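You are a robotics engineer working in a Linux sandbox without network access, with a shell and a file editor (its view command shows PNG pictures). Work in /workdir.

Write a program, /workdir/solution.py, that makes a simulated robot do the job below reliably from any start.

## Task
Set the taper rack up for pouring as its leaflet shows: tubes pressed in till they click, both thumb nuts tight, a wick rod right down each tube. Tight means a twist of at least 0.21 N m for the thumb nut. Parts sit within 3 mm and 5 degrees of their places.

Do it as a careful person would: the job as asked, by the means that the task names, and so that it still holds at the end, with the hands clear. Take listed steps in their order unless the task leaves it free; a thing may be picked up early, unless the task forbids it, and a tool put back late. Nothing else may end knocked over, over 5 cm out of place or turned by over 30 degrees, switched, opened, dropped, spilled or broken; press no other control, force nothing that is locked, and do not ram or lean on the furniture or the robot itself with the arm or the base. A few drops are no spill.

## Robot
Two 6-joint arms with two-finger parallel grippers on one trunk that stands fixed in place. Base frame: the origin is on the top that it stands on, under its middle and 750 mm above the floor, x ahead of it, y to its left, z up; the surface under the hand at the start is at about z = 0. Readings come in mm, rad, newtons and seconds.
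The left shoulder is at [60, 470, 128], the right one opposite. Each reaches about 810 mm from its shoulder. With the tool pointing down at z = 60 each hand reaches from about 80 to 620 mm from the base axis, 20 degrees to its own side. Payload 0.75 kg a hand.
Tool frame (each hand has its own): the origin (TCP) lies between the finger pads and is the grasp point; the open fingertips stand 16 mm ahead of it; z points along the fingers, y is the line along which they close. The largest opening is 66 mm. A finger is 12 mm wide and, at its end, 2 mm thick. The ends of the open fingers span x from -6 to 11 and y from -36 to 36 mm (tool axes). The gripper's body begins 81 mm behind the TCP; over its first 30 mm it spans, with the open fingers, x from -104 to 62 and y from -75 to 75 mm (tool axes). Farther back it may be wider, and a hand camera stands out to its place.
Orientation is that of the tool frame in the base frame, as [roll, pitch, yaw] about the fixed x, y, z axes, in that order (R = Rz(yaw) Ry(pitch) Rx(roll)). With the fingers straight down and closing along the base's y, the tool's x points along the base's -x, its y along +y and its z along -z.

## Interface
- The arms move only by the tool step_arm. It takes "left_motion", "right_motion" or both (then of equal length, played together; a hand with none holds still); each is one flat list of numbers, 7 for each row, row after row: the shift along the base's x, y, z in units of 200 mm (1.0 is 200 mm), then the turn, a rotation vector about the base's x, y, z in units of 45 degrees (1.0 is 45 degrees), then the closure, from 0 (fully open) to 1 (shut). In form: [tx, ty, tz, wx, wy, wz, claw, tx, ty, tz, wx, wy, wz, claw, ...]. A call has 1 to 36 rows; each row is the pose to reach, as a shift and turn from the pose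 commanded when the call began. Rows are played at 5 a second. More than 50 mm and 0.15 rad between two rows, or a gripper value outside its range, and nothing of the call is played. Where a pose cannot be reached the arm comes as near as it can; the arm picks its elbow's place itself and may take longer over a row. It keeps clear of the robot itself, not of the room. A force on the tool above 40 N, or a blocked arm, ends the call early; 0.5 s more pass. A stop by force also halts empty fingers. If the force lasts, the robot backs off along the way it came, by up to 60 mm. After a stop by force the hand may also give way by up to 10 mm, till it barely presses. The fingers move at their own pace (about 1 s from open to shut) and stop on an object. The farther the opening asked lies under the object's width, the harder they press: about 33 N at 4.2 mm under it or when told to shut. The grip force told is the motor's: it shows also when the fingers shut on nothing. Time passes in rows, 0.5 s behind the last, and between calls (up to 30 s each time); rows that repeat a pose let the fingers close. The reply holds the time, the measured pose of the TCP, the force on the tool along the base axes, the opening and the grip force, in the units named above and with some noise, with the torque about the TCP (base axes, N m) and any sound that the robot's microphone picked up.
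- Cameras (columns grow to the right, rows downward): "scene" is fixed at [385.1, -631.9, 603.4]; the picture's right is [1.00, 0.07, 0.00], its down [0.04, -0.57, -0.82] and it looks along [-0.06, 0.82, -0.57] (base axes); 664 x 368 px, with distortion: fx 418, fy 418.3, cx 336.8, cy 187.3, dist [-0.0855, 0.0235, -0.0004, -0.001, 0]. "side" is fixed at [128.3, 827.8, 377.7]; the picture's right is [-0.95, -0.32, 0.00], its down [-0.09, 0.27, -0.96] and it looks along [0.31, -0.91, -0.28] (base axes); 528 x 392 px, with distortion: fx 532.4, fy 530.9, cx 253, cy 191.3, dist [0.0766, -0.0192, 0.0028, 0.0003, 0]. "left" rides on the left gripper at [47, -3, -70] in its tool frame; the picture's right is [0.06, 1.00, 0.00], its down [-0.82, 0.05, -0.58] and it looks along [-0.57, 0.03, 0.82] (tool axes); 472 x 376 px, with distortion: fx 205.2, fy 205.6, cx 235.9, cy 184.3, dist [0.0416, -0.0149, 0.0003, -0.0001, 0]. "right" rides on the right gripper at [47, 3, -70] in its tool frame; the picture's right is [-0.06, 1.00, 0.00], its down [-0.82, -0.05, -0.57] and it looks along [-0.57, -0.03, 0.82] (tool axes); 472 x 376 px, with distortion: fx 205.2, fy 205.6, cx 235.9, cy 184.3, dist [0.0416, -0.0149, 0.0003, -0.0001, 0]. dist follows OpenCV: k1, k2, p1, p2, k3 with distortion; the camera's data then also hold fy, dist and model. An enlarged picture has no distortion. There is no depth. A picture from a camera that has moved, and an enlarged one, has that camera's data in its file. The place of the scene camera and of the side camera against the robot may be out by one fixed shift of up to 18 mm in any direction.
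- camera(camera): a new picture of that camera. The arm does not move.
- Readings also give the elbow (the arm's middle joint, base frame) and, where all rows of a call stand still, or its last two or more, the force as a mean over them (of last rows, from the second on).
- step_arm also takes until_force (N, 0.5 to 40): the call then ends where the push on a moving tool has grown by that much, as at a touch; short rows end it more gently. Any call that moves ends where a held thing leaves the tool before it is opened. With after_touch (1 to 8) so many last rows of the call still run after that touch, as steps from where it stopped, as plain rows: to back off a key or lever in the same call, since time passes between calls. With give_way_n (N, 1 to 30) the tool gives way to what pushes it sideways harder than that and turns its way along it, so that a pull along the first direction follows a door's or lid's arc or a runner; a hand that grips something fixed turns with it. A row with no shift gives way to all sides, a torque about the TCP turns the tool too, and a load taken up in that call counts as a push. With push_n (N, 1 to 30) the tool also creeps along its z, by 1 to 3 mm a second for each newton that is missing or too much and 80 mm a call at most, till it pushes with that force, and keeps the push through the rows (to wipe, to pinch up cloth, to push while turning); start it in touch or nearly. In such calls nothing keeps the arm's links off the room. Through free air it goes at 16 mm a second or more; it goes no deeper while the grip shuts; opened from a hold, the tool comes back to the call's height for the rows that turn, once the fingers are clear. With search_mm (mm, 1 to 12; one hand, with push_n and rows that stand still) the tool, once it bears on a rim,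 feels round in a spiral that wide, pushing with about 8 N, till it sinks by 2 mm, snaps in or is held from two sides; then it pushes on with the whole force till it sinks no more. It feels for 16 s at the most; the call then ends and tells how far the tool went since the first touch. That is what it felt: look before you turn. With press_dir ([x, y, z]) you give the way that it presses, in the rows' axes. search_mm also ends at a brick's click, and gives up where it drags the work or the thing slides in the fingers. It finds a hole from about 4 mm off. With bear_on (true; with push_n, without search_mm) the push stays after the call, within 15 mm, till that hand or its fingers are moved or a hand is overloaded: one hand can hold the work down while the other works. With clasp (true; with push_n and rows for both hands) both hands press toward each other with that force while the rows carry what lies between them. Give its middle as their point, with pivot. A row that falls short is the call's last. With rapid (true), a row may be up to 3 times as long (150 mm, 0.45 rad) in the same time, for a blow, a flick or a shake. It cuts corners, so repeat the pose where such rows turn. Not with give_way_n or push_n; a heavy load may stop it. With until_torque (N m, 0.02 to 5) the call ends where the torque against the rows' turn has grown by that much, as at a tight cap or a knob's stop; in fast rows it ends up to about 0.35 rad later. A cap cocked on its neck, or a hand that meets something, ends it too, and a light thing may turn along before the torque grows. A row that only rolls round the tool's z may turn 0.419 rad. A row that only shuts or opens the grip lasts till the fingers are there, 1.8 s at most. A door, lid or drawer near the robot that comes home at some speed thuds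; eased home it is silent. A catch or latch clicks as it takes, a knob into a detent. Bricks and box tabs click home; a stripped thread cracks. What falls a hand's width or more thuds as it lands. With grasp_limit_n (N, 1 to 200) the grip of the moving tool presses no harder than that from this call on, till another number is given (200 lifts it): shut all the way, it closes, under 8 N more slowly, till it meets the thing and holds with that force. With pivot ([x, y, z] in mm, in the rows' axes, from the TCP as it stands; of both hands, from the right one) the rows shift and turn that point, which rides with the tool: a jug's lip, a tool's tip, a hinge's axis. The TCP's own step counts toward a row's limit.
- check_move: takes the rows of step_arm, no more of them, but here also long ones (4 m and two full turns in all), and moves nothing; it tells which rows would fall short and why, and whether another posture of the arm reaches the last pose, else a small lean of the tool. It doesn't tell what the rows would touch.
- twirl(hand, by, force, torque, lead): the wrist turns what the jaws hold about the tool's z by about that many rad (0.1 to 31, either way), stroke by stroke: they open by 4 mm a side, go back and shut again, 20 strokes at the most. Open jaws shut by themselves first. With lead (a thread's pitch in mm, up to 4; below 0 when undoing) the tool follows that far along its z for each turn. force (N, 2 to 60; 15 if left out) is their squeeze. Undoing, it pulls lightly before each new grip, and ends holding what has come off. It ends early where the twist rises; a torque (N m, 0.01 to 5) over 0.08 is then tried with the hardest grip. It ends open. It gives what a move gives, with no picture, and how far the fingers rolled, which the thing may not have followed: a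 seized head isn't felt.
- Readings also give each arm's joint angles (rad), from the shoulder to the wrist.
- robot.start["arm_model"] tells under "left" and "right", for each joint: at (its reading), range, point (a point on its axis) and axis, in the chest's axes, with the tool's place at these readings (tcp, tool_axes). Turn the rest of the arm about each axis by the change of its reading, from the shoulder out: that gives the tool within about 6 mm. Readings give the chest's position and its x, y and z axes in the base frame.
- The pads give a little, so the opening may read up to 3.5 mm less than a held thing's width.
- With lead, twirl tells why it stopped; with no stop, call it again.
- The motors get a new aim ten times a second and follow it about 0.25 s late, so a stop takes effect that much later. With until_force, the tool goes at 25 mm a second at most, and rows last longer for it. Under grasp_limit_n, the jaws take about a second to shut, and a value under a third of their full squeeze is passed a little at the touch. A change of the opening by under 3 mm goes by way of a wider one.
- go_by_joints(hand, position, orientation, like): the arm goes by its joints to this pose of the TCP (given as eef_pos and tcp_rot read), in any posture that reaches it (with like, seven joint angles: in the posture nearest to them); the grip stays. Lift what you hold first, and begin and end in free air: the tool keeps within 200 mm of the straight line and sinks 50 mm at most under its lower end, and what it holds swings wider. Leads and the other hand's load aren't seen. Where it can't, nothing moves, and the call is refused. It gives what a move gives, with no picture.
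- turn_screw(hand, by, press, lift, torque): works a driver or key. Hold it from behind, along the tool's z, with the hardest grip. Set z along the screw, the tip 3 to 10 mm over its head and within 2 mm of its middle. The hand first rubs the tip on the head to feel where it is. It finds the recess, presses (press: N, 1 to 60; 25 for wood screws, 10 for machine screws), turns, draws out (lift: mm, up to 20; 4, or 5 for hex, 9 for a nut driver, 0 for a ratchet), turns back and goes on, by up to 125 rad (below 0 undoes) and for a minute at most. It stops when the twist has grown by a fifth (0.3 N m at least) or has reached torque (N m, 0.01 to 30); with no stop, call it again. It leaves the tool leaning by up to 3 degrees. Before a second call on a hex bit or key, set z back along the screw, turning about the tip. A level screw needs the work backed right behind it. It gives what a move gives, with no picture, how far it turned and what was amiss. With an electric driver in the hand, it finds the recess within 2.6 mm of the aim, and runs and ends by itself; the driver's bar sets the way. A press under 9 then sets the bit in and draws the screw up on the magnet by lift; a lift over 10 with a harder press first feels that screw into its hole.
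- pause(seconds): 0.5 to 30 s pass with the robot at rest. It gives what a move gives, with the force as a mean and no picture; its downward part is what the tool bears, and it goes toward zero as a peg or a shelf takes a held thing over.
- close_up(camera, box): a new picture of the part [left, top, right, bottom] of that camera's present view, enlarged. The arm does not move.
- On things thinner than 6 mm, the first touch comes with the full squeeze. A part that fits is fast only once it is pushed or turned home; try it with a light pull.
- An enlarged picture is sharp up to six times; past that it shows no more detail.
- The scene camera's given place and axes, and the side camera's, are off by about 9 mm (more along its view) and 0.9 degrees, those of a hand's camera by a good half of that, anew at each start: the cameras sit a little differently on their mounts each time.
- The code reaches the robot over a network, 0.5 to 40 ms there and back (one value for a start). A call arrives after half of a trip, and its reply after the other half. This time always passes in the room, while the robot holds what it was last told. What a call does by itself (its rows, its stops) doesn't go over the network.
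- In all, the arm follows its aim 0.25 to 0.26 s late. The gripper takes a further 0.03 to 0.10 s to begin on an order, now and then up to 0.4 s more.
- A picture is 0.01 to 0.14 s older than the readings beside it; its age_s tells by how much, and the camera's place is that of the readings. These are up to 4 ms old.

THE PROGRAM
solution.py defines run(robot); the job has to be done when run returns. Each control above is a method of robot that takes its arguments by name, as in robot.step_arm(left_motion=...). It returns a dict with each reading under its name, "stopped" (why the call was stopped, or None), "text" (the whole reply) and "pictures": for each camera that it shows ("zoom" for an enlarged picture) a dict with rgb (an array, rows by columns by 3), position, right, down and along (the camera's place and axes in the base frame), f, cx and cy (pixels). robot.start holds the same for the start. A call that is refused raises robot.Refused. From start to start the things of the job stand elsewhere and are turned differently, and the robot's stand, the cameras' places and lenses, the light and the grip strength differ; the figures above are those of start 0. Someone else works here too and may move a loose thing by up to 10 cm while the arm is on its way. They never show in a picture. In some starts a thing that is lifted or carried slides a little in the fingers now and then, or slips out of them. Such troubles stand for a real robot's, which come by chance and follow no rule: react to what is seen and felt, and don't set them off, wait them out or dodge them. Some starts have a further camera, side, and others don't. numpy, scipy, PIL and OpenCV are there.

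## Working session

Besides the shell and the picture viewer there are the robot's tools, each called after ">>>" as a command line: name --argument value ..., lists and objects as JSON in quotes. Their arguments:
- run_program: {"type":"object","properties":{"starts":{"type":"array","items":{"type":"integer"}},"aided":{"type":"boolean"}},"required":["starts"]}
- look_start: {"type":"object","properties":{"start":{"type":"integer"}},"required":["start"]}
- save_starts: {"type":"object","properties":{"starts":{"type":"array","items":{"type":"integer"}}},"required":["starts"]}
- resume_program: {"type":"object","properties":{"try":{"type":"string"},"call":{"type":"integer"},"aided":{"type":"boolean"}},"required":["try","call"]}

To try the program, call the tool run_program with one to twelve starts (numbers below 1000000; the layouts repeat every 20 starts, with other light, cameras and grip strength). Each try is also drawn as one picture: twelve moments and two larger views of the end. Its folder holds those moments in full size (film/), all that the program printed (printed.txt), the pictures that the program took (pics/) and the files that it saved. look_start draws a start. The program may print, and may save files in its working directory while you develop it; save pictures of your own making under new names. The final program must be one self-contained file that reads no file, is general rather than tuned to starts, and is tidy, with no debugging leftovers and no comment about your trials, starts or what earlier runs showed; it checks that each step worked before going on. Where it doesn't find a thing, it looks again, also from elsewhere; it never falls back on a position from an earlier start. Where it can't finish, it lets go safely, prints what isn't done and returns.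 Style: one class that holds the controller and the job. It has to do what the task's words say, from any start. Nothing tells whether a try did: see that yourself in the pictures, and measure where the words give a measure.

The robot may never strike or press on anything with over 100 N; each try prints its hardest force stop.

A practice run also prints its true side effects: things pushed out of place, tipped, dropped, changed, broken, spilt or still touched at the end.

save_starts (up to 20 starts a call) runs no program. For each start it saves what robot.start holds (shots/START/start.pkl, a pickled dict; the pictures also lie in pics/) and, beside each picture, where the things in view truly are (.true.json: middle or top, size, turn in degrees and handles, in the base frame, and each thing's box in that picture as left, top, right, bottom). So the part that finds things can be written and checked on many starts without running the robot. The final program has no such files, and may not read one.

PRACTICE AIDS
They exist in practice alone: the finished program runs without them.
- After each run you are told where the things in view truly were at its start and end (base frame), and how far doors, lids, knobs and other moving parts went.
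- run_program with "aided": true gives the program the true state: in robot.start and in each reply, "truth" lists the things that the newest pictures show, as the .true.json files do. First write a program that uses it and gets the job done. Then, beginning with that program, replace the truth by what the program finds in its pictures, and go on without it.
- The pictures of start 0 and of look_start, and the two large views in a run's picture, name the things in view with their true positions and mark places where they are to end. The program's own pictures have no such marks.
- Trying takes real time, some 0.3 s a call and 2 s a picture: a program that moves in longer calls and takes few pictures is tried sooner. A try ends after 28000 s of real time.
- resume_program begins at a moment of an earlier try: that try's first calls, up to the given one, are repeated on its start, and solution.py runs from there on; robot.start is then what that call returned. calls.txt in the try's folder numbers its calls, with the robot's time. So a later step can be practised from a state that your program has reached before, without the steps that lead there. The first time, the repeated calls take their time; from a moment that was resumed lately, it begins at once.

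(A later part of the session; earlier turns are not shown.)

```bash
cd /workdir && cat src/5*.py
```

```text
SAFE_HEIGHT, WRIST_FRICTION, TIGHT = 160.0, 0.05, 0.225
SLID = spread(0, (40, 0, 0))  # a long thing that lies elsewhere along its own length still shows most of its edges
SURVEY = [('left', 130, 230, 0), ('left', 130, 230, 18), ('right', 130, -130, 0), ('right', 130, -130, 18)]
FURTHER_SURVEY = [('left', 300, 300, 8), ('right', 300, -200, 8), ('left', 260, 90, 10), ('left', 150, 420, 5),
                  ('right', 150, -300, 5)]


class Job:
    """Controller of both arms, and the job. A step that goes amiss raises RuntimeError."""

    def __init__(self, robot):
        self.robot, self.reading = robot, robot.start
        self.tubes_in, self.trough_on, self.nuts_on, self.nuts_tight, self.rods_in = [], False, [], [], []
        self.latched, self.lost, self.area = 0, {}, None
        self.left, self.right = self.arms = [arm_of(robot.start, hand) for hand in ('left', 'right')]
        self.state, self.cov = np.zeros(20), np.diag(np.tile(FLAW_SPREAD, 2) ** 2)
        self.rng = np.random.default_rng(0)
        for k, arm in enumerate(self.arms):
            arm.flaws, arm.lens = slice(10 * k, 10 * k + 10), robot.start['pictures'][arm.hand]
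            arm.claw, arm.way, arm.aim = 0.0, np.zeros(6), self.read(arm)[:3, :3]
            arm.load, arm.parked, arm.calibrated = None, False, False
            given = pose_of(arm.lens['position'], [arm.lens[key] for key in ('right', 'down', 'along')])
            arm.mount = inv(self.read(arm)) @ given
        self.things = []
        self.rack = self.new_thing('rack', rack_shape(), (135, 30, 20), np.pi)
        self.rod_block = self.new_thing('rod block', block_shape(40), (50, 50, 40), np.pi / 2)
        self.tube_block = self.new_thing('tube block', block_shape(22), (50, 50, 22), np.pi / 2)
        self.trough = self.new_thing('trough', trough_shape(), (130, 25, 10), np.pi)
        self.nuts = [self.new_thing('nut', nut_shape(), (14, 14, 15), 0.1) for _ in POSTS]
        for block, part, top in ((self.tube_block, TUBE, 107), (self.rod_block, ROD, 134)):
            block.part, block.slots = part, [(*slot, top) for slot in SLOTS]
            block.filled = list(block.slots)

    def new_thing(self, name, shape, size, period):
        """A thing on the table; its x, y and yaw join the arms' flaws in the Kalman filter's state."""
        first = len(self.state)
        self.state, self.cov = np.pad(self.state, (0, 3)), np.pad(self.cov, (0, 3))
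        self.things.append(SimpleNamespace(name=name, shape=shape, size=size, period=period, part=None, filled=[],
                                           pose=None, focus=size[2], index=slice(first, first + 3)))
        return self.things[-1]

    # Readings

    def call(self, name, **arguments):
        try:
            reply = getattr(self.robot, name)(**arguments)
        except self.robot.Refused as refusal:
            raise RuntimeError(f'the robot refused a call: {refusal}') from refusal
        if 'left_eef_pos' in reply:
            self.reading = reply
        heard = str(reply.get('heard'))
        self.latched += heard.count('snap') - heard.count('pop')
        return reply

    def sense(self, arm, name):
        return np.array(self.reading[f'{arm.hand}_{name}'])

    def angles(self, arm):
        return self.sense(arm, 'joint angles')[JOINTS]

    def read(self, arm):
        return pose(self.sense(arm, 'eef_pos'), Rotation.from_euler('xyz', self.sense(arm, 'tcp_rot')).as_matrix())

    def error(self, arm, angles):
        """How far the tool truly lies from where it is read, as far as the pictures have shown."""
        tool, jacobian = forward(arm, angles)
        return apart(tool, forward(arm, angles + flaw_effects(jacobian) @ self.state[arm.flaws])[0])

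    def tool(self, arm):
        return nudged(self.read(arm), self.error(arm, self.angles(arm)))

    # Motion. Friction leaves each joint a dead band behind its command; arm.way tells on which side.

    def angles_for(self, arm, goal):
        rounding = apart(self.read(arm), forward(arm, self.angles(arm))[0])
        angles = posture(arm, goal)[0]
        for _ in range(3):
            angles = solve(arm, nudged(goal, rounding - self.error(arm, angles)), angles)[0]
        return angles

    def play(self, arm, twists, **options):
        """One row for each twist. Keeps track of the commanded axes, and of what the fingers hold."""
        rows, before = [np.r_[twist[3:] / 200, twist[:3] / (45 * DEG), arm.claw] for twist in twists], self.read(arm)
        reply = self.call('step_arm', **{f'{arm.hand}_motion': np.ravel(rows).tolist()}, **options)
        reset = 'now the measured' in (reply['stopped'] or '')
        arm.aim = self.read(arm)[:3, :3] if reset else turn(twists[-1][:3]) @ arm.aim
        if arm.load and self.sense(arm, 'finger_gap') < arm.load.part.width - 6:
            name, arm.load = arm.load.part.name, None
            self.lost[name] = (before + self.read(arm))[:3, 3] / 2 * (1, 1, 0)
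            raise RuntimeError(f'the {name} has left the fingers')
        return reply

    def step(self, arm, twists, **options):
        """Plays turns and shifts from the commanded pose, with further rows where a step is too long."""
        path = [np.zeros(6)]
        for twist in twists:
            change = twist - path[-1]
            count = 1 + int(max(np.linalg.norm(change[:3]) / 0.145, np.linalg.norm(change[3:]) / 48))
            path += list(np.linspace(path[-1], twist, count + 1)[1:])
        return self.play(arm, path[1:37], **options)

    def glide(self, arm, end, pace, **options):
        """A straight, eased move of the TCP to these joint angles, led by the joints' dead bands."""
        start = self.angles(arm)
        first, jacobian = forward(arm, start)
        before, lead = first, arm.way * dead_band(jacobian)
        whole = apart(first, forward(arm, end)[0])
        count = int(min(30, 1 + max(np.linalg.norm(whole[3:]) / pace, np.linalg.norm(whole[:3]) / 0.085)))
        way, twists = arm.way, []
        for part in np.r_[np.arange(1, count + 1) / count, 1]:
            part = part * part * (3 - 2 * part)
            there, jacobian = forward(arm, start + part * (end - start))
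            there[:3, 3] = first[:3, 3] + part * whole[3:]
            way = np.clip(way + np.linalg.lstsq(jacobian, apart(before, there), rcond=None)[0] / 0.002, -1, 1)
            twists.append(apart(first, there) + jacobian @ (way * dead_band(jacobian) - lead))
            before = there
        arm.way, arm.parked = way, False
        return self.step(arm, twists, **options)

    def travel(self, arm, goal, pace=28.0, **options):
        start, end = self.angles(arm), self.angles_for(arm, goal)
        if np.linalg.norm(end - start) > 2.6:
            self.glide(arm, (start + end) / 2, pace, **options)
        return self.glide(arm, end, pace, **options)

    def tip(self, arm):
        """The end of the fingers or of what they hold, in tool axes."""
        return carry(arm.load.held, arm.load.part.tip) if arm.load else 16 * UP

    def aloft(self, arm, goal):
        """The pose over this one at which the hand and its load pass above everything, however they turn."""
        tip = self.tip(arm)
        return leaned(arm, raised(goal, max(0, SAFE_HEIGHT + np.linalg.norm(tip) - goal[2, 3])), tip)

    def rise(self, arm):
        if self.tool(arm)[2, 3] - np.linalg.norm(self.tip(arm)) < SAFE_HEIGHT - 15:
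            self.travel(arm, self.aloft(arm, self.tool(arm)))

    def park(self, arm):
        if not arm.parked:
            self.rise(arm)
            side = np.sign(arm.shoulder[1])
            self.travel(arm, pose((290, 400 * side, 280), tool_axes(-20 * DEG * side)))
            arm.parked = True

    def fly(self, arm, goal, **options):
        """Up, across and down to a pose, with the other arm out of the way."""
        self.park(self.right if arm is self.left else self.left)
        self.rise(arm)
        via = self.aloft(arm, goal)
        reply = self.travel(arm, via)
        return self.travel(arm, goal, 16, **options) if np.abs(via - goal).max() > 1e-6 else reply

    def approach(self, arm, goal):
        """Straight to a pose if the hand is close to it, else through the free air above."""
        off = apart(self.tool(arm), goal)
        if np.linalg.norm(off[3:5]) < 15 and np.linalg.norm(off[:3]) < 0.3:
            return self.travel(arm, goal, 12)
        return self.fly(arm, goal)

    def settle(self, arm, goal, points, tolerance=0.5):
        """Brings points of the tool (tool axes) over their goals. Each try comes in slowly and from the side
        that the joints turn from on the way down, so that their friction acts alike every time."""
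        down = np.where(self.angles_for(arm, raised(goal, -10)) > self.angles_for(arm, goal), 1, -1)
        down[SHOULDER] = 1
        for gain in (1, 1, 0.8, 0.6) + 8 * (0.45,):
            here, jacobian = forward(arm, self.angles(arm))
            band = dead_band(jacobian)
            angles = self.angles(arm) + gain * (self.angles_for(arm, goal) - self.angles(arm)) + (down - arm.way) * band
            reply = self.step(arm, [apart(here, forward(arm, angles - down * (2 * band + 0.016) * share)[0])
                                    for share in (1, 1, 0.7, 0.45, 0.25, 0.1, 0, 0)])
            arm.way = down
            if reply['stopped'] or self.sense(arm, 'ft_force')[2] > 8:
                raise RuntimeError('the hand met something in its way')
            miss = np.atleast_2d(carry(self.tool(arm), points) - carry(goal, points))
            if np.linalg.norm(miss[:, :2], axis=1).max() < tolerance and np.abs(miss[:, 2]).max() < 1 + 2 * tolerance:
                return
            tolerance *= 1.12
        raise RuntimeError('the hand does not come to rest where it should')

    def sink(self, arm, depth, force, pace=1.5):
        """Straight down, till the push has grown by force; tells whether it has."""
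        depths = np.linspace(0, depth, min(35, int(depth / pace) + 1) + 1)[1:]
        return bool(self.step(arm, [np.r_[np.zeros(5), -z] for z in depths], until_force=force)['stopped'])

    def take_aim(self, arm):
        """Commands the pose that is read, so that the commanded axes are known exactly."""
        place, angles = self.sense(arm, 'eef_pos') + 8 * UP, self.sense(arm, 'tcp_rot')
        self.call('go_by_joints', hand=arm.hand, position=place.tolist(), orientation=angles.tolist(),
                  like=self.sense(arm, 'joint angles').tolist())
        arm.aim, arm.way = Rotation.from_euler('xyz', angles).as_matrix(), np.zeros(6)

    def roll(self, arm, angle, pace=0.41, **options):
        """Turns the last joint alone, clockwise as the hand sees it."""
        angles = np.linspace(0, angle, int(abs(angle) / pace) + 2)[1:]
        return self.play(arm, [np.r_[arm.aim[:, 2] * wrap(part), 0, 0, 0] for part in angles], **options)

    def jaws(self, arm, gap, **options):
        arm.claw = float(np.clip(1 - gap / 66, 0, 1))
        if self.step(arm, [np.zeros(6)] * 2, **options)['stopped'] and gap > 0:
            self.step(arm, [np.zeros(6)] * 2)

    # Seeing

    def shoot(self, arm, points=None):
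        """A picture of the hand's camera; given points in the base frame, an enlarged one round them."""
        if points is None:
            picture = self.call('camera', camera=arm.hand)['pictures'][arm.hand]
        else:
            size = np.array(arm.lens['rgb'].shape[1::-1])
            spots = np.clip(pixels(arm.lens, carry(inv(self.tool(arm) @ arm.mount), points)), 0, size)
            half = size * np.clip(((np.ptp(spots, axis=0) + 24) / size).max(), 1 / 6, 0.6) / 2
            middle = np.clip((spots.min(0) + spots.max(0)) / 2, half, size - half)
            corners = np.r_[middle - half, middle + half].astype(int).tolist()
            picture = self.call('close_up', camera=arm.hand, box=corners)['pictures']['zoom']
        shot = dict(picture, image=picture['rgb'].astype(np.float32), zoom=picture['f'] / arm.lens['f'],
                    arm=arm, read=self.read(arm), angles=self.angles(arm))
        shot['mask'], shot['camera'] = finger_mask(shot, arm.mount, self.sense(arm, 'finger_gap')), self.camera(shot)
        return shot

    def camera(self, shot):
        return nudged(shot['read'], self.error(shot['arm'], shot['angles'])) @ shot['arm'].mount

    def fit(self, shape, expected, covs, shots, blockers=()):
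        """The best fit of a shape near its expected pose in camera axes: pose, share of edges found, information.
        Each further covariance allows for a mishap, and its fit counts only if it is clearly better."""
        best = None
        for cov in covs:
            starts = [expected] + search(shape, expected, cov, shots[0], blockers, self.rng)
            fit = max((refine(shape, start, expected, cov, shots[:1], blockers) for start in starts), key=lambda fit: fit[1])
            if len(shots) > 1:
                fit = refine(shape, fit[0], expected, cov, shots, blockers)
            if best is None or fit[1] > best[1] + 0.05:
                best = fit
        return best

    def calibrate(self, arm):
        """Finds how the camera sits on the hand from the outline of the open fingers."""
        tips = carry(self.tool(arm), [(8, -45, 16), (8, 45, 16), (-10, 0, -10)])
        shots = [dict(shot, mask=shot['mask'] & False) for shot in (self.shoot(arm), self.shoot(arm, tips))]
        cov = adjoint(arm.mount) @ spread(0.4, (4, 4, 8)) @ adjoint(arm.mount).T
        seen, share, _ = self.fit(finger_shape(66), inv(arm.mount), [cov], shots)
        if share > 0.7:
            arm.mount = inv(seen)
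        return share > 0.7

    def where(self, thing):
        return flat(*self.state[thing.index])

    def whole(self, thing):
        """A thing's shape with the solids of the parts that stand in it."""
        shape = thing.shape
        for slot in thing.filled:
            shape = joined(shape, thing.part.shape, slot, False)
        return shape

    def known(self, but=None):
        return [thing for thing in self.things if thing is not but and thing.pose is not None]

    def extent(self, thing):
        return carry(self.where(thing), surface(self.whole(thing)[1]))

    def blockers(self, shot, but=None):
        """What may hide edges in a shot: solids, their pose in camera axes, and a margin."""
        arm, to_camera = shot['arm'], inv(self.camera(shot))
        found = [(self.whole(thing)[1], to_camera @ self.where(thing), 1.0) for thing in self.known(but)]
        return found + ([(arm.load.part.shape[1], inv(arm.mount) @ arm.load.held, 1.5)] if arm.load else [])

    def suppose(self, thing, place, doubt):
        """Starts a thing's estimate afresh."""
        self.state[thing.index] = place
        self.cov[thing.index, :] = self.cov[:, thing.index] = 0
        self.cov[thing.index, thing.index] = np.diag(np.square(doubt))

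    def locate(self, thing, shots):
        """Fits a thing in shots from one pose, and learns its place and the arm's flaws from that."""
        arm, where = shots[0]['arm'], self.where(thing)
        camera, jacobian = self.camera(shots[0]), forward(arm, shots[0]['angles'])[1]
        from_tool = adjoint(inv(where) @ pose(shots[0]['read'][:3, 3]))
        effect = np.zeros((6, len(self.state)))
        effect[:, arm.flaws] = -from_tool @ jacobian @ flaw_effects(jacobian)
        effect[:, thing.index] = adjoint(pose(axes=where[:3, :3].T))[:, [3, 4, 2]]
        cov = effect @ self.cov @ effect.T + from_tool @ spread(0.2, 0.7) @ from_tool.T
        expected = inv(camera) @ where
        covs = [cov, cov + SLID] if thing.period > 2 else [cov]
        seen, share, information = self.fit(self.whole(thing), expected, covs, shots, self.blockers(shots[0], thing))
        change = twist_of(inv(expected) @ seen)
        if share < (0.63 if thing.name == 'nut' else 0.55) or change @ np.linalg.solve(cov, change) > 45:
            return False
        self.state = self.state + self.cov @ effect.T @ np.linalg.solve(cov, change)
        gain = np.linalg.solve(np.eye(6) + information @ cov, information)
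        self.cov = self.cov - self.cov @ effect.T @ gain @ effect @ self.cov
        thing.pose = self.camera(shots[0]) @ seen
        return True

    def look(self, arm, thing, focus=None):
        """Locates a thing from where the hand is; returns the shots, or None if it is not where it was."""
        self.cov[thing.index, thing.index] += np.diag([2, 2, 0.015]) ** 2
        shots = [self.shoot(arm), self.shoot(arm, self.extent(thing) if focus is None else focus)]
        return shots if self.locate(thing, shots) else None

    def spot(self, shape, expected, covs, shots, but=None):
        """Pose of a part in the base frame, and the share of its edges found."""
        camera = self.camera(shots[0])
        seen, share, _ = self.fit(shape, inv(camera) @ expected, covs, shots, self.blockers(shots[0], but))
        return camera @ seen, share

    def standing(self, block, shots):
        """The parts that stand in a block, as (slot, pose), the clearest first."""
        filled, found, lean = block.filled, [], 1.5 if block.part is ROD else 0.7
        for slot in block.slots:
            cov = about(UP * (block.size[2] - slot[2]), spread((lean, lean, 0.01), (0.6, 0.6, 0.5)))
            block.filled = [other for other in block.slots if other != slot]
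            where, share = self.spot(block.part.shape, block.pose @ pose(slot), [cov], shots)
            if share > 0.54 and (block.part is not ROD or shows_colour(shots[-1], ROD, where)):
                found.append((share, slot, where))
        block.filled = filled
        return [entry[1:] for entry in sorted(found, key=lambda entry: -entry[0])]

    def view(self, arm, point, distance, azimuth, tilt=0.0):
        """Brings a point into the free part of the hand's picture, leaning as little as the reach allows."""
        axes, aim = tool_axes(azimuth, tilt), arm.mount[:3, 3] + distance * unit(np.array([-0.2, 0, 1]))
        goal = leaned(arm, pose(point - axes @ aim, axes), aim, 570)
        if not arm.load:
            self.rise(arm)
            arm.claw = 0.0
        self.fly(arm, self.aloft(arm, goal))

    def view_thing(self, arm, thing):
        x, y, yaw = self.state[thing.index]
        point = np.array([x, y, thing.focus])
        azimuth = bearing(arm, point)
        if thing.period > 2:
            azimuth += wrap(yaw + np.pi / 2 - azimuth, np.pi)
        self.view(arm, point, 240, azimuth)

    def nearest_arm(self, point):
        return min(self.arms, key=lambda arm: reach(arm, point))

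    def overview(self, hand, x, y, tilt):
        arm, axes = getattr(self, hand), tool_axes(0, tilt * DEG)
        self.rise(arm)
        self.travel(arm, leaned(arm, pose(np.array([x, y, 400]) - axes @ arm.mount[:3, 3], axes)))
        return self.shoot(arm)

    def room_round(self, thing, point):
        """Level distance from a point to the nearest known thing but this one."""
        return min([footprint_gap(other, self.where(other), [point])[0] for other in self.known(thing)], default=np.inf)

    def pick_out(self, thing, shots, arm=None):
        """Takes a close look at the likeliest sightings of a thing till one fits it."""
        tried = []
        for _, x, y, yaw in sorted((seen for shot in shots for seen in sightings(shot, self.camera(shot), thing)), reverse=True):
            point = np.array([x, y, 0])
            if len(tried) == 3 or any(np.hypot(x - u, y - v) < 25 for u, v in tried) or self.room_round(thing, point) < 12:
                continue
            tried.append((x, y))
            looker = arm or self.nearest_arm(point)
            self.suppose(thing, (x, y, yaw), (20, 20, 0.12))
            self.view_thing(looker, thing)
            shot, known = self.shoot(looker), (self.state.copy(), self.cov.copy())
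            if self.locate(thing, [shot]) and self.room_round(thing, self.where(thing)[:3, 3]) > 8:
                if not thing.filled or self.standing(thing, [shot, self.shoot(looker, self.extent(thing))]):
                    thing.home = self.where(thing)
                    return True
            (self.state, self.cov), thing.pose = known, None
        return False

    def find(self, thing, shots=(), arm=None):
        """Finds a thing in the given shots, or else in new ones from above the whole table."""
        thing.pose = None
        if self.pick_out(thing, shots, arm):
            return
        for hand, *place in SURVEY + FURTHER_SURVEY:
            self.park(self.right if hand == 'left' else self.left)
            if self.pick_out(thing, [self.overview(hand, *place)], arm):
                return
        raise RuntimeError(f'the {thing.name} is not to be seen')

    def inspect(self, arm, thing):
        """Close shots of a thing, after finding it again if it has been moved."""
        for _ in range(3):
            if thing.pose is not None:
                self.view_thing(arm, thing)
                shots = self.look(arm, thing)
                if shots:
                    return shots
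            point = self.where(thing)[:3, 3]
            self.view(arm, point, 400, bearing(arm, point))
            self.find(thing, [self.shoot(arm)], arm)
        raise RuntimeError(f'the {thing.name} does not show clearly')

    def survey(self):
        shots = []
        for arm in self.arms:
            self.rise(arm)
        for hand, *place in SURVEY:
            shots.append(self.overview(hand, *place))
            arm = shots[-1]['arm']
            if not arm.calibrated:
                arm.calibrated = self.calibrate(arm)
        self.find(self.rack, shots, self.left)
        self.find(self.tube_block, shots[:2], self.left)
        self.inspect(self.right, self.rack)
        self.find(self.rod_block, shots[2:], self.right)
        for thing in [self.trough] + self.nuts:
            self.find(thing, shots)
        self.area = np.percentile(self.obstacles()[:, :2], (0, 100), 0)
```

```bash
cd /workdir && cat src/6*.py
```

```text
    # Planning where the hand goes

    def obstacles(self, but=None, axis=None):
        """Points on everything that stands on the table, but for one thing and for what is gripped at an upright axis."""
        points = np.vstack([self.extent(thing) for thing in self.known(but)])
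        return points if axis is None else points[np.linalg.norm(points[:, :2] - axis[:2], axis=1) > 13]

    def best_pose(self, arm, poses, gap, points, most=580, height=0):
        """Of (cost, pose) pairs, the cheapest one that the arm reaches, also that much higher, with room for the hand."""
        best = np.inf, None
        for cost, goal in sorted(poses, key=lambda pair: pair[0]):
            length = stretch(arm, raised(goal, height))
            cost += max(0, length - 555) / 40
            if length < most and cost < best[0]:
                near = points[np.linalg.norm(points - goal[:3, 3], axis=1) < 200]
                room = min(clearance(raised(goal, z), gap, near) for z in (0, 12, 30, 60))
                cost += max(0, 9 - room) / 3 + 10 * (room < 1)
                if cost < best[0]:
                    angles, miss = posture(arm, goal)
                    cost += 3 * max(0, 0.4 - angles[WRIST])
                    if miss < 1 and angles[ELBOW] < 2.75 and cost < best[0]:
                        best = cost, goal
        return best

    def around(self, arm, point, tilts, span=150):
        """(cost, pose) pairs for the TCP at a point, facing all ways, with these tilts in degrees."""
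        return [(abs(off) / 120 + tilt / 40, pose(point, tool_axes(bearing(arm, point) + off * DEG, tilt * DEG)))
                for tilt in tilts for off in range(-span, span + 1, 10)]

    def upright(self, arm, goal, seat):
        """The tool pose nearest to goal that holds the part along the seat's z with its tip at the seat."""
        axis = goal[:3, :3] @ arm.load.held[:3, 2]
        axes = turn(unit(np.cross(axis, seat[:3, 2])) * np.arccos(min(1, axis @ seat[:3, 2]))) @ goal[:3, :3]
        return pose(seat[:3, 3] - axes @ self.tip(arm), axes)

    # Gripping and carrying

    def grasp(self, arm, goal, gap, part, where, thing=None, doubt=spread(0.6, 1.8)):
        """Comes down on a part that is at pose where, shuts the fingers and checks what they hold."""
        grip, low = inv(where) @ goal, carry(goal, 16 * UP)[2] < 12
        hold = grip[:3, 3] if thing else UP * grip[2, 3]
        self.rise(arm) if np.linalg.norm(apart(self.tool(arm), goal)[3:5]) > 15 else None
        arm.claw = 1 - gap / 66
        self.approach(arm, leaned(arm, raised(goal, 45)))
        shots, cov = [self.shoot(arm), self.shoot(arm, carry(where, surface(part.shape[1])))], about(hold, doubt)
        seen, share = self.spot(part.shape, where, [cov, cov + SLID] if part is TROUGH else [cov], shots, thing)
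        if share < 0.45 or np.linalg.norm(carry(seen, hold) - carry(where, hold)) > 5 * np.sqrt(doubt[3, 3]):
            raise RuntimeError(f'the {part.name} is no longer where it was seen')
        goal = pose(carry(seen, grip[:3, 3]), turn(UP * apart(where, seen)[2]) @ goal[:3, :3])
        self.settle(arm, leaned(arm, raised(goal, 34)), (0, 0, 0), 1.0)
        stopped, miss = self.travel(arm, goal, 6, until_force=10)['stopped'], apart(goal, self.tool(arm))[3:]
        if stopped and miss[2] > 4:
            raise RuntimeError('the fingers met something on the way down')
        if np.linalg.norm(miss[:2]) > 2.5 and not stopped and not low:
            self.settle(arm, goal, (0, 0, 0), 1.3)
        self.jaws(arm, 0, grasp_limit_n=200)
        if not part.width - 5.5 < self.sense(arm, 'finger_gap') < part.width + 2:
            raise RuntimeError(f'the fingers did not shut on the {part.name}')
        held = inv(self.tool(arm)) @ seen
        held[1, 3] -= carry(held, hold)[1]
        arm.load = SimpleNamespace(part=part, held=held, source=self.tool(arm), sound=True)

    def lift(self, arm, height):
        self.travel(arm, leaned(arm, raised(self.tool(arm), height), self.tip(arm), 595), 7)

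    def carrier(self):
        return next((arm for arm in self.arms if arm.load), None)

    def check_load(self, arm, shots, cov):
        """Measures how the part lies in the fingers, where it may have slid or swung."""
        load = arm.load
        covs = [about(inv(load.held)[:3, 3], one) for one in (cov, cov + spread((0, 7, 0), (3, 0, 10)))]
        seen, share, _ = self.fit(load.part.shape, inv(arm.mount) @ load.held, covs, shots)
        if share > 0.45:
            load.held = arm.mount @ seen

    def shoot_load(self, arm):
        return self.shoot(arm, carry(self.tool(arm) @ arm.load.held, surface(arm.load.part.shape[1])))

    def release(self, arm, gap, height=45):
        arm.load = None
        self.jaws(arm, gap)
        self.lift(arm, height)

    def set_down(self, arm, goal):
        """Lowers the load toward a tool pose till it stands on something, and lets go. Returns the part's pose."""
        self.fly(arm, leaned(arm, raised(goal, 20), self.tip(arm)), until_force=8)
        self.settle(arm, raised(goal, 15), self.tip(arm), 1.0)
        self.sink(arm, 28, 5)
        where = self.tool(arm) @ arm.load.held
        self.release(arm, min(66, arm.load.part.width + 14))
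        return where

    def free_places(self, arms):
        """Places on the table with room all round and in easy reach of these arms, the best first."""
        points = self.obstacles()
        places = np.array([(x, y, 0) for x in range(140, 381, 30) for y in np.arange(*self.area[:, 1] + (80, -80), 30)])
        room = np.array([(np.linalg.norm(points[:, :2] - place[:2], axis=1) - points[:, 2] * 0.7).min() for place in places])
        lengths = np.array([reach(arm, places) for arm in arms])
        merit = np.minimum(room, 70) - np.maximum(np.abs(lengths - 400) - 130, 0).sum(0) - lengths.sum(0) / 100
        return places[np.argsort(-merit)]

    # The rack: drawn a little toward the robot where its posts or holes are out of easy reach

    def on_rack(self, x, z):
        return self.rack.pose @ pose((x, 0, z))

    def add_to_rack(self, part, x, z):
        self.rack.shape = joined(self.rack.shape, part.shape, (x, 0, z))

    def look_at_rack(self, arm, focus=None):
        shots = self.look(arm, self.rack, focus)
        if not shots:
            self.inspect(arm, self.rack)
            raise RuntimeError('the rack was not where it had been seen')
        return shots

    def check_seat(self, arm, part, x, z, cov):
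        """The pose of a part that should sit on the rack at x and z, or None if it does not show near there."""
        seat = self.on_rack(x, z)
        corners = surface(part.shape[1])
        corners = corners[corners[:, 2] > -40]
        shots = [self.shoot(arm), self.shoot(arm, carry(seat, np.vstack([corners + 25 * UP, 1.5 * corners])))]
        where, share = self.spot(part.shape, seat, [cov], shots[::-1])
        return where if (shows_colour(shots[1], part, where) if part is ROD else share > 0.5) else None

    def strain(self, where):
        """By how much the work on a rack that stands there lies beyond the arms' easy reach."""
        posts, holes = (carry(where, [(x, 0, 0) for x in xs]) for xs in (POSTS, HOLES))
        rods = self.where(self.rod_block)[:3, 3]
        far = [np.min([reach(arm, posts) for arm in self.arms], 0).max(), reach(self.left, holes).max(),
               np.min([np.maximum(reach(arm, holes), reach(arm, rods)) for arm in self.arms], 0).max()]
        return np.maximum(np.array(far) - (527, 605, 700), 0) @ (2, 1, 1)

    def plan_swing(self):
        """The post to draw and the rack's pose once it has swung round its other end; None to leave the rack."""
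        rack, here, points = self.rack, self.where(self.rack), self.obstacles(but=self.rack)
        fingers = carry(self.where(self.trough), [(0, -45, 0), (0, 45, 0)])
        points = np.vstack([points, fingers])
        gap = footprint_gap(rack, here, points).min()
        plans = [(self.strain(here) - 30, None)]
        for x, way in itertools.product(POSTS, (-1, 1)):
            heel = here @ pose((-1.1 * x, 0, 0))
            for angle in range(2, 25):
                there = heel @ flat(0, 0, way * angle * DEG) @ inv(heel) @ here
                off, room = apart(rack.home, there), footprint_gap(rack, there, points).min()
                if room < min(gap, 4) or np.linalg.norm(off[3:]) > 43 or abs(off[2]) > 24 * DEG:
                    break
                plans.append((self.strain(there) + 0.3 * angle + 0.8 * max(0, min(gap, 20) - room), (x, there)))
        return min(plans, key=lambda plan: plan[0])[1]

    def plan_post(self, arm, x):
        point = self.on_rack(x, 46)[:3, 3]
        return self.best_pose(arm, self.around(arm, point, range(10, 46, 5), 90), 44, self.obstacles(axis=point), height=45)

    def swing_rack(self):
        rack = self.rack
        for _ in range(3):
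            plan = self.plan_swing()
            if plan is None:
                return
            arm = min(self.arms, key=lambda arm: self.plan_post(arm, plan[0])[0])
            self.inspect(arm, rack)
            x, place = self.plan_swing() or plan
            pick = self.plan_post(arm, x)[1]
            if pick is None:
                return
            self.grasp(arm, pick, 44, SimpleNamespace(name='rack', shape=rack.shape, width=16), rack.pose, rack)
            held, arm.load = arm.load.held, None
            goal = raised(place @ inv(held), 2)
            for _ in range(3):
                left = apart(self.tool(arm), goal)
                if np.linalg.norm(left[3:5]) < 4 or self.step(arm, np.linspace(0 * left, left, 16)[1:], until_force=25)['stopped']:
                    break
            change = apart(self.where(rack), self.tool(arm) @ held)[[3, 4, 2]]
            self.suppose(rack, self.state[rack.index] + change, (8, 8, 0.08))
            self.release(arm, 60)
            self.inspect(arm, rack)

    # Parts that have fallen

    def scan(self, part, point, distance, radius):
        """Likely poses of a fallen part round a point, as (score, pose), and the two shots that show them."""
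        arm, shots = self.nearest_arm(point), []
        for side in (-1, 1):
            self.view(arm, point, distance, bearing(arm, point) + side * 35 * DEG, 15 * DEG)
            size = radius + np.ptp(part.profile[:, 0]) / 2
            shots.append(self.shoot(arm, point + surface([box([-size] * 3, (size, size, 0))]) if size < 120 else None))
        bodies = [(self.whole(thing)[1], self.where(thing)) for thing in self.known()]
        return resting_poses(part, shots, bodies, point, radius + abs(part.skin[0, 2] - part.middle[2]), self.rng), shots

    def confirm(self, part, point):
        """The pose of a fallen part that shows clearly from both sides near a point, else None."""
        found, shots = self.scan(part, point, 230, 25)
        best = 0.62, None
        for score, where in found[:5]:
            cov = about(part.middle, spread((3, 3, 0.01), 3))
            fits = [self.spot(part.shape, where, [cov], [shot]) for shot in shots]
            share = (sum(fit[1] for fit in fits) + min(fit[1] for fit in fits)) / 3 + (score - found[0][0]) / 2
            if score > 0.17 and share > best[0]:
                best = share, fits[0][0] @ twisted(twist_of(inv(fits[0][0]) @ fits[1][0]) / 2)
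        return best[1]

    def seek(self, part, everywhere=True):
        """The pose of a fallen part, looked for where it was lost and then all over the table; None if unseen."""
        start, tried = self.lost.get(part.name, np.r_[self.area.mean(0), 0]), []
        points = [np.array([x, y, 0]) for x in (130, 280, 430) for y in np.linspace(*self.area[:, 1], 5)]
        for point in [start] + everywhere * sorted(points, key=lambda point: np.linalg.norm(point - start)):
            limit = len(tried) + 3
            for score, where in self.scan(part, point, 350, 150)[0]:
                middle = carry(where, part.middle)
                if score > 0.13 and len(tried) < limit and all(np.linalg.norm((middle - other)[:2]) > 25 for other in tried):
                    tried.append(middle)
                    where = self.confirm(part, middle)
                    if where is not None:
                        self.lost[part.name] = carry(where, part.middle) * (1, 1, 0)
                        return where
        return None

    def grips(self, part, where, lean, hold, gap, rolls=range(0, 360, 12)):
        """(cost, pose) pairs for the hand across a part that lies anyhow. lean: the tool's tilt were the part upright.
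        The fingertips stay above the part's underside, and the hand above the table and among the job's things."""
        where, found = along(where[:3, 3], where[:3, 2]), []
        point = carry(where, UP * hold)
        floor = point[2] - part.width / 2 * np.hypot(*where[:2, 2]) - 20 * max(0, abs(where[2, 2]) - 0.7)
        for roll in rolls:
            axes = where[:3, :3] @ tool_axes(roll * DEG, lean * DEG)
            if axes[2, 2] < -0.7:
                ends = [(x, y, 16) for x in (-3, 9) for y in (-gap / 2, gap / 2)] @ axes.T
                back = max(0, max(floor, 0) + 0.5 - point[2] - ends[:, 2].min()) / -axes[2, 2]
                goal = pose(point - back * axes[:, 2], axes)
                corners = hand_corners(goal)
                beyond = np.r_[corners[:, :2] - self.area[1], self.area[0] - corners[:, :2] - (200, 0)].max()
                if back < 14 and corners[:, 2].min() > 6:
                    found.append((max(0, beyond) / 15 + 3 * abs(axes[2, 1]) + back / 14, goal))
        return found

    def plan_grip(self, arm, part, where, choices):
        """Cost and tool pose of the best grip on a fallen part, of choices of (cost, lean, hold)."""
        gap = part.width + 16
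        poses = [(cost + more + abs(wrap(heading(-goal[:3, 0]) - bearing(arm, goal[:3, 3]))) / 4, goal)
                 for cost, lean, hold in choices for more, goal in self.grips(part, where, lean, hold, gap)]
        return self.best_pose(arm, poses, gap, self.obstacles(), 590, 45)

    def pick_up(self, arm, part, where, goal):
        self.grasp(arm, goal, part.width + 16, part, where, doubt=spread((1.5, 1.5, 0.01), 3))
        arm.load.sound = False
        self.lift(arm, 45)

    def plan_shift(self, part, where):
        """Cost, arm and tool pose for taking a fallen part anyhow: a nut nearly along its axis, others across it."""
        choices = [(abs(lean) / 10 if part is NUT else abs(abs(lean) - 90) / 20, lean, hold)
                   for lean in range(-145, 146, 5 if part is NUT else 15) for hold in part.holds]
        plans = [(*self.plan_grip(arm, part, where, choices), arm) for arm in self.arms]
        return min(plans, key=lambda plan: plan[0] + reach(plan[2], where[:3, 3]) / 200)

    def lay_down(self, arm, taker, choices=()):
        """Sets the load on a free place: a nut as upright as the hand can lean, a tube or rod on its side and
        so turned that the arm taker can grip it with one of these choices."""
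        part, held, points = arm.load.part, arm.load.held, self.obstacles()
        lean, poses = lean_of(held), []
        tilt = np.clip(lean if part is NUT else lean - np.sign(lean) * np.pi / 2, -38 * DEG, 38 * DEG)
        for place in self.free_places([arm, taker])[:4 if part is NUT else 24]:
            for off in range(-160, 161, 20):
                goal = pose(axes=tool_axes(bearing(arm, place) + off * DEG, tilt))
                core = carry(goal @ held, part.profile[:, :1] * UP)
                lowest = (core[:, 2] - part.profile[:, 1] * np.hypot(*(goal @ held)[:2, 2])).min()
                goal = pose(place - carry(goal @ held, part.middle) * (1, 1, 0) - UP * lowest) @ goal
                ends = carry(goal @ held, np.linspace(*part.profile[[0, -1], 0], 7)[:, None] * UP)
                cost = abs(off) / 120 + max(0, 45 - np.linalg.norm(points[:, None, :2] - ends[:, :2], axis=2).min()) / 5
                if choices and cost < 6:
                    lying = along(ends[0] * (1, 1, 0) + UP * part.width / 2, unit((ends[0] - ends[-1]) * (1, 1, 0)))
                    grips = [grip for _, *choice in choices for grip in self.grips(part, lying, *choice, 30, (0, 180))]
                    cost += self.best_pose(taker, grips[:1], part.width + 16, points, 570, 45)[0]
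                poses += [(cost, goal)] * (cost < 6 or not choices or np.isfinite(cost))
        goal = self.best_pose(arm, poses, part.width + 14, points, 590, 45)[1]
        if goal is None:
            raise RuntimeError(f'there is no place to set the {part.name} down')
        self.lost[part.name] = carry(goal @ held, part.middle) * (1, 1, 0)
        return self.set_down(arm, goal)
```

```bash
cd /workdir && cat src/7more.py src/7zrun.py src/8dev.py src/9run.py
```

```text
    # Trough

    def plan_trough(self, arms):
        """The arm, its pose on the trough and its pose with the trough on the rack."""
        plans, points = [], self.obstacles(but=self.trough)
        for arm in arms:
            for tilt in (0, 8, 16, 24):
                grips = [flat(0, 0, yaw) @ pose((0, 0, 17), tool_axes(0, tilt * DEG)) for yaw in (0, np.pi)]
                ends = []
                for where, height in ((self.where(self.trough), 0), (raised(self.where(self.rack), SHOULDER_TOP), 45)):
                    poses = [(abs(wrap(heading(-(where @ grip)[:3, 0]) - bearing(arm, where[:3, 3]))) / 2, where @ grip)
                             for grip in grips]
                    ends.append(self.best_pose(arm, poses, 60, points if height == 0 else points - 50 * UP, height=height))
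                plans.append((ends[0][0] + ends[1][0] + tilt / 30, arm, ends[0][1], ends[1][1]))
        cost, *plan = min(plans, key=lambda plan: plan[0])
        if np.isinf(cost):
            raise RuntimeError('the trough is out of reach')
        return plan

    def take_trough(self):
        trough = self.trough
        self.inspect(self.plan_trough(self.arms)[0], trough)
        arm, pick, trough.place = self.plan_trough(self.arms)
        self.grasp(arm, trough.pose @ inv(self.where(trough)) @ pick, 62, trough.shape, trough.pose, (0, 0, 0), 49.6, trough)
        trough.pose = None
        self.lift(arm, 45)

    def set_trough(self):
        if not self.carrier():
            self.take_trough()
        arm, ends = self.carrier(), [(x, 0, 0) for x in POSTS]
        self.check_load(arm, self.inspect(arm, self.rack)[:1], spread((0.5, 3, 0.5), (2, 0.5, 2)))
        held = arm.load.held
        seats = [self.on_rack(0, SHOULDER_TOP) @ flat(0, 0, yaw) for yaw in (0, np.pi)]
        seat = max(seats, key=lambda seat: seat[:3, 0] @ (self.trough.place @ held)[:3, 0])
        self.fly(arm, raised(seat @ inv(held), 36))
        self.settle(arm, raised(seat @ inv(held), 27), carry(held, ends), 0.6)
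        self.sink(arm, 18, 6)
        if carry(inv(seat) @ self.tool(arm) @ held, ends)[:, 2].max() > 14:
            raise RuntimeError('the trough does not go down over the studs')
        self.release(arm, 62)
        height = self.check_seat(arm, trough_shape(), (0, 0, SHOULDER_TOP), spread((2, 2, 0.4), (1.5, 1.5, 5)), ends)
        print('trough height', height)
        self.add_to_rack(trough_shape(), (0, 0, SHOULDER_TOP))
        self.rack.focus = 80

    def carrier(self):
        return next((arm for arm in self.arms if arm.load), None)

    # Thumb nuts

    def plan_nut(self, arm, nut, tilts):
        poses = self.around(arm, carry(nut.pose, (0, 0, 20.5)), tilts)
        return self.best_pose(arm, poses, 42, self.obstacles(but=nut), 595, 20)

    def take_nut(self, arm, nut, tilts):
        self.inspect(arm, nut)
        goal = self.plan_nut(arm, nut, tilts)[1]
        if goal is None:
            raise RuntimeError('a nut is out of reach')
        self.grasp(arm, goal, 42, nut.shape, nut.pose, (0, 0, 0), 27.8, nut)
        nut.pose, arm.load.thing = None, nut
        self.lift(arm, 45)

    def free_place(self, arms):
        """A place on the table with room for the hand all round, in easy reach of these arms."""
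        points = self.obstacles()
        places = np.array([(x, y, 0) for x in range(140, 381, 15) for y in range(-160, 321, 15)], float)
        room = np.array([(np.linalg.norm(points[:, :2] - place[:2], axis=1) - points[:, 2] * 0.7).min() for place in places])
        lengths = np.array([reach(arm, places) for arm in arms])
        return places[np.argmax(np.minimum(room, 60) - np.maximum(np.abs(lengths - 400) - 130, 0).sum(0) - lengths.sum(0) / 100)]

    def put_down(self, arm, arms):
        """Sets what the hand holds on a free place of the table."""
        place, tilt = self.free_place(arms), np.arccos(min(1, -arm.load.held[2, 2]))
        goal = self.upright(arm, pose(place, tool_axes(bearing(arm, place), tilt)), pose(place))
        self.fly(arm, raised(goal, 14), until_force=8)
        self.sink(arm, 28, 5)
        where = self.tool(arm) @ arm.load.held
        self.release(arm, min(66, arm.load.width + 14))
        return where

    def fetch_nut(self, arm):
        """Takes a nut straight from above; one that cannot be had like that is first set down in the open."""
        loose = [nut for nut in self.nuts if nut.pose is not None]
        if not loose:
            raise RuntimeError('no loose nut is known')
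        rated = [(self.plan_nut(arm, nut, [0])[0], reach(arm, nut.pose[:3, 3]), nut) for nut in loose]
        cost, _, nut = min(rated, key=lambda entry: 1000 * (entry[0] > 4) + entry[1])
        if cost > 4:
            tilts = range(0, 31, 10)
            helper = min(self.arms, key=lambda helper: self.plan_nut(helper, nut, tilts)[0])
            self.take_nut(helper, nut, tilts)
            nut.pose = self.put_down(helper, [arm, helper])
            self.suppose(nut, (*nut.pose[:2, 3], 0), (4, 4, 0.1))
        self.take_nut(arm, nut, [0])

    def start_nut(self, arm, x):
        """Puts a nut on the plain end of a stud."""
        if not arm.load:
            self.fetch_nut(arm)
        top = carry(self.where(self.rack), (x, 0, STUD_TOP))
        azimuth = bearing(arm, top) + wrap(self.state[self.rack.slot][2] + np.pi / 2 - bearing(arm, top), np.pi)
        self.view(arm, top, 150, azimuth)
        self.take_aim(arm)
        if not self.look(arm, self.rack, top + surface([box((-40, -40, -12), (40, 40, -12))])):
            self.inspect(arm, self.rack)
            raise RuntimeError('the rack was not where it had been seen')
        close = self.shoot(arm, carry(self.tool(arm) @ arm.load.held, surface(arm.load.shape[1])))
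        self.check_load(arm, [close], spread((2, 2, 0.01), 2))
        stud = self.on_rack(x, STUD_TOP)
        goal = self.upright(arm, pose(top, tool_axes(azimuth)), stud)
        self.travel(arm, leaned(arm, raised(goal, 14), arm.load.tip, 605), 10)
        self.settle(arm, raised(goal, 4), arm.load.tip, 0.6)
        self.sink(arm, 14, 6, 0.8)
        if self.tip_from(arm, stud)[2] > -2.2:
            raise RuntimeError('the nut does not go on its stud')
        self.nuts_on.append(x)
        arm.load = None

    def wrist_room(self, arm, way):
        """How far the last joint can still turn clockwise (way 1) or back (way -1), with that sign."""
        return 2.8 * way - np.sign(arm.axes[5] @ arm.tool[:3, 2]) * self.angles(arm)[5]

    def new_grip(self, arm, stud, bottom, force):
        """Opens, winds the wrist back, follows the nut down and grips it with that force."""
        self.jaws(arm, 42)
        self.roll(arm, self.wrist_room(arm, -1))
        drop = np.clip(self.tip_from(arm, stud)[2] - bottom - 4.5, -1.0, 2.2)
        self.step(arm, [np.r_[np.zeros(5), -drop]])
        self.jaws(arm, 0, grasp_limit_n=force)
        if not 23 < self.sense(arm, 'finger_gap') < 31:
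            raise RuntimeError('the nut is not between the fingers')

    def tighten(self, arm):
        """Turns in small steps till the twist is well over the mark or the pads slip; returns the twist in N m."""
        twists = [0.0]
        while len(twists) < 16 and max(twists) < 0.37 and (len(twists) < 6 or max(twists) > 0.12):
            self.play(arm, [np.r_[arm.aim[:, 2] * angle, 0, 0, 0] for angle in (0.02, 0.04, 0.04, 0.04, 0.04)])
            twists.append(self.sense(arm, 'moment')[2])
        return np.mean(sorted(twists)[-2:]) - WRIST_FRICTION

    def set_nut(self, x):
        arm = self.nearest_arm(carry(self.where(self.rack), (x, 0, 0)))
        self.start_nut(arm, x)
        stud, bottom, seated = self.on_rack(x, STUD_TOP), -4.0, PLATE_TOP - STUD_TOP
        self.jaws(arm, 0, grasp_limit_n=10)
        for _ in range(14):
            angle, near = self.wrist_room(arm, 1), bottom < seated + 2
            stopped = self.roll(arm, angle, **({'until_torque': 0.1} if near else {}))['stopped']
            bottom -= angle * PITCH / (2 * np.pi)
            if stopped or bottom < seated - 0.3:
                self.new_grip(arm, stud, seated, 200)
                twist = self.tighten(arm)
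                if twist > 0.225:
                    self.release(arm, 44)
                    print('nut height', self.check_seat(arm, nut_shape(), (x, 0, PLATE_TOP), spread((1, 1, 0.01), (1, 1, 5))))
                    self.add_to_rack(nut_shape(), (x, 0, PLATE_TOP))
                    return twist
            self.new_grip(arm, stud, max(bottom - 0.5, seated), 10)
        raise RuntimeError('the nut does not get tight')

    # Wick rods

    def plan_rod(self, x):
        """Cost, arm and tool pose for letting a rod down a tube."""
        block, plans = self.rod_block, []
        places = [self.where(block) @ pose(slot) for _, slot in block.parts]
        point, points = carry(self.where(self.rack), (x, 0, ROD_RELEASE - ROD_GRIP)), self.obstacles()
        for arm in [self.carrier()] if self.carrier() else self.arms:
            for tilt in [np.arccos(-arm.load.held[2, 2]) / DEG] if arm.load else range(15, 56, 5):
                cost, goal = self.best_pose(arm, self.around(arm, point, [tilt], 40), 26, points, 610, 65)
                if goal is not None and not arm.load:
                    cost += self.plan_pick(arm, places, tilt, ROD_GRIP, 26)[0]
                plans.append((cost, arm, goal))
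        return min(plans, key=lambda plan: plan[0])

    def set_rod(self, x):
        cost, arm, goal = self.plan_rod(x)
        if np.isinf(cost):
            raise RuntimeError('a tube is out of reach')
        if not arm.load:
            self.take_from(arm, self.rod_block, goal, ROD_GRIP, 26, ROD_LENGTH, 12)
        tilt, mouth = np.arccos(-goal[2, 2]), carry(self.where(self.rack), (x, 0, TUBE_TOP))
        self.view(arm, mouth, 185 / np.cos(tilt + 0.2), heading(goal[:3, 2]), tilt)
        shots = self.look(arm, self.rack)
        if not shots:
            self.inspect(arm, self.rack)
            raise RuntimeError('the rack was not where it had been seen')
        close = self.shoot(arm, carry(self.tool(arm) @ arm.load.held, surface(arm.load.shape[1])))
        self.check_load(arm, [shots[0], close], spread((1.5, 1.5, 0.01), (1, 1, 3)))
        goal, tip = self.upright(arm, goal, self.on_rack(x, TUBE_TOP)), arm.load.tip
        path = [leaned(arm, raised(goal, z), carry(arm.load.held, (0, 0, -ROD_LENGTH - 0.7 * min(z, 0))), 572)
                for z in np.linspace(14, ROD_RELEASE - ROD_LENGTH - TUBE_TOP, 19)]
        self.fly(arm, leaned(arm, raised(path[0], 18), tip))
        self.settle(arm, path[0], tip, 1.0)
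        if self.step(arm, [apart(path[0], there) for there in path[1:]], until_force=7)['stopped']:
            raise RuntimeError('the rod met something on the way down')
        self.tip_from(arm, self.on_rack(x, TUBE_TOP))
        self.release(arm, 26)
        print('rod height', self.check_seat(arm, rod_shape(), (x, 0, ROD_TOP), spread((2, 2, 0.01), (2.5, 2.5, 7))))
        self.rods_in.append(x)
        self.add_to_rack(rod_shape(), (x, 0, ROD_TOP))

    # The job

    def recover(self):
        """After a mishap: lets go of what is not properly held and lifts the hands."""
        for arm in self.arms:
            if not self.holds(arm):
                arm.load = None
                if not arm.parked:
                    self.jaws(arm, self.sense(arm, 'finger_gap') + 12, grasp_limit_n=200)
            self.rise(arm)

    def persist(self, step, *arguments, tries=4):
        for left in reversed(range(tries)):
            try:
                return step(*arguments)
            except RuntimeError as mishap:
                print(f'{step.__name__}: {mishap}')
                self.recover()
                if not left:
                    raise

    def run(self):
        self.persist(self.survey)
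        self.persist(self.swing_rack)
        for x in sorted(HOLES, key=lambda x: -reach(self.left, carry(self.where(self.rack), (x, 0, 0)))):
            self.persist(self.set_tube, x, tries=6)
        self.persist(self.press_tubes)
        self.persist(self.set_trough)
        self.persist(self.press_tubes)
        for x in sorted(POSTS, key=lambda x: reach(self.left, carry(self.where(self.rack), (x, 0, 0)))):
            print('twist', self.persist(self.set_nut, x, tries=6))
        self.persist(self.press_tubes)
        for x in sorted(HOLES, key=lambda x: -reach(self.right, carry(self.where(self.rack), (x, 0, 0)))):
            self.persist(self.set_rod, x)
            self.persist(self.press_tubes)
        self.inspect(self.left, self.rack)
        for arm in self.arms:
            self.park(arm)


import pickle,time,traceback
np.set_printoptions(precision=2,suppress=True,linewidth=200)
U6=np.r_[[1/DEG]*3,1,1,1]
class Dev(Job):
    def __init__(s,robot,ck=None):
        s.log=[];s.pics=[];s.t0=time.time();s.n=0;s.fits=[];s.quiet=0
        if ck: s.__dict__.update(pickle.loads(ck));s.robot=robot;print('resumed',s.n,robot.start.get('clock'),s.reading['clock'])
        else: Job.__init__(s,robot)
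        s.log.append(dict(name='start',kw={},r={k:v for k,v in robot.start.items() if k!='pictures'},n=s.n))
    def say(s,*a):print(f'#{s.n} t{s.reading["clock"]:.0f}',*a)
    def check(s,name):
        s.say('CHECKPOINT',name)
        pickle.dump({k:v for k,v in s.__dict__.items() if k not in('robot','log','pics','fits','t0')},open(f'ck_{name}.pkl','wb'))
    def call(s,name,**kw):
        s.n+=1;r=Job.call(s,name,**kw)
        s.log.append(dict(name=name,kw=kw,r={k:v for k,v in r.items() if k!='pictures'},n=s.n))
        for c,p in r.get('pictures',{}).items():
            s.pics.append(dict(p,hand=kw.get('camera'),n=s.n,tag=getattr(s,'tag',None),r={k:v for k,v in s.reading.items() if k not in('pictures','text')}))
        s.truths(r)
        if r.get('stopped') or r.get('heard'):s.say('  ',name,'STOP',str(r.get('stopped')).split('; the commanded')[0].replace('the force on the tool changed by as much as was asked','until_force'),'HEARD',r.get('heard'))
        return r
    def shoot(s,arm,points=None):
        sh=Job.shoot(s,arm,points);sh['n']=s.n;s.pics[-1].update(mount=arm.mount,camera=s.camera(sh));return sh
    def fit(s,shape,expected,cov,shots,blockers=()):
        f=Job.fit(s,shape,expected,cov,shots,blockers);s.share=f[1];s.moved=twist_of(inv(expected)@f[0])*U6
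        s.fits.append(dict(shape=shape,expected=expected,cov=cov,ns=[x['n'] for x in shots],blockers=blockers,seen=f[0],share=f[1],who=traceback.extract_stack()[-2].name));return f
    def locate(s,thing,shots,*a,**k):
        ok=Job.locate(s,thing,shots,*a,**k);s.say('locate',shots[0]['arm'].hand,thing.name,ok,'%.2f'%s.share,s.state[thing.slot]*[1,1,1/DEG],'moved',s.moved);return ok
    def spot(s,*a,**k):
        r=Job.spot(s,*a,**k);s.say('  spot %.2f'%s.share,s.moved);return r
    def check_load(s,arm,*a,**k):
        r=Job.check_load(s,arm,*a,**k);s.say('  load %.2f'%s.share,s.moved,'tip',arm.load.tip);return r
    def settle(s,arm,goal,points,*a,**k):
        n=s.n;Job.settle(s,arm,goal,points,*a,**k);s.say('  settle',s.n-n,(carry(s.tool(arm),points)-carry(goal,points)).ravel(),'stretch %.0f tilt %.0f'%(stretch(arm,goal),np.arccos(min(1,-goal[2,2]))/DEG))
    def lift(s,arm,h,*a,**k):
        T=s.tool(arm);Job.lift(s,arm,h,*a,**k);s.say('  lift',h,apart(T,s.tool(arm))*U6,'gap',s.sense(arm,'finger_gap'),'grip',s.sense(arm,'gripper_force'),'F',s.sense(arm,'ft_force'))
    def grasp(s,arm,goal,*a,**k):
        Job.grasp(s,arm,goal,*a,**k);s.say('  grasp miss',apart(goal,s.tool(arm))*U6,'held',arm.load.held[:3,3])
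    def sink(s,arm,*a,**k):
        T=s.tool(arm);r=Job.sink(s,arm,*a,**k);s.say('  sink',a,apart(T,s.tool(arm))[3:],'F',s.sense(arm,'ft_force'),'latched',s.latched);return r
    def tip_from(s,arm,seat):
        r=Job.tip_from(s,arm,seat);s.say('  tip',r);return r
    def roll(s,arm,angle,*a,**k):
        r=Job.roll(s,arm,angle,*a,**k)
        if angle>0:s.tell(arm,'stroke %.1f'%angle)
        return r
    def tighten(s,arm):
        n=len(s.log);r=Job.tighten(s,arm);s.say('  tighten',[l['r'][arm.hand+'_moment'][2] for l in s.log[n:]],'F',s.sense(arm,'ft_force'));return r
    def persist(s,step,*a,**k):
        s.say('=====',step.__name__,a)
        if step.__name__ in s.cks:s.check(step.__name__+'_'.join(map(str,a)))
        return Job.persist(s,step,*a,**k)
    cks=('set_trough','set_nut','set_rod')
    def truths(s,r):
        for t in r.get('truth',[]):
            k=(t['name'],tuple(t['centre']),t['tilt'])
            if k not in s.__dict__.setdefault('seen_truth',set()):
                s.seen_truth.add(k)
                if s.n>40:print('      TRUE',t['name'],t['centre'],t['yaw'],t['tilt'],t['foot_top_z'])
    def tell(s,a,tag):
        s.say('  ',tag,'F',s.sense(a,'ft_force'),'M',s.sense(a,'moment'),'gap',s.sense(a,'finger_gap'))
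    def true(s,*names):
        for t in s.call('camera',camera='scene').get('truth',[]):
            if t['name'] in names:print('   TRUE',t['name'],t['centre'],t['yaw'],t['tilt'],t['foot_top_z'])
    def save(s):
        for p in s.pics:p['rgb']=cv2.imencode('.png',p['rgb'])[1]
        pickle.dump(s.log,open('log.pkl','wb'));pickle.dump(s.pics,open('pics.pkl','wb'));pickle.dump(s.fits,open('fits.pkl','wb'))
CK=None
def run(robot):
    import io,contextlib
    s=Dev(robot,CK);out=io.StringIO();res='ok'
    with contextlib.redirect_stdout(out):
        try: res=experiment(s) or res
        except Exception as e: print(traceback.format_exc());res=repr(e)
    open('out.txt','w').write(out.getvalue());s.save();print(res,'wall %.0f'%(time.time()-s.t0),'latched',s.latched,*[l for l in out.getvalue().split('\n') if l[:1].isalpha() and l[0].islower()],sep=' | ')


def run(robot):
    Job(robot).run()
```

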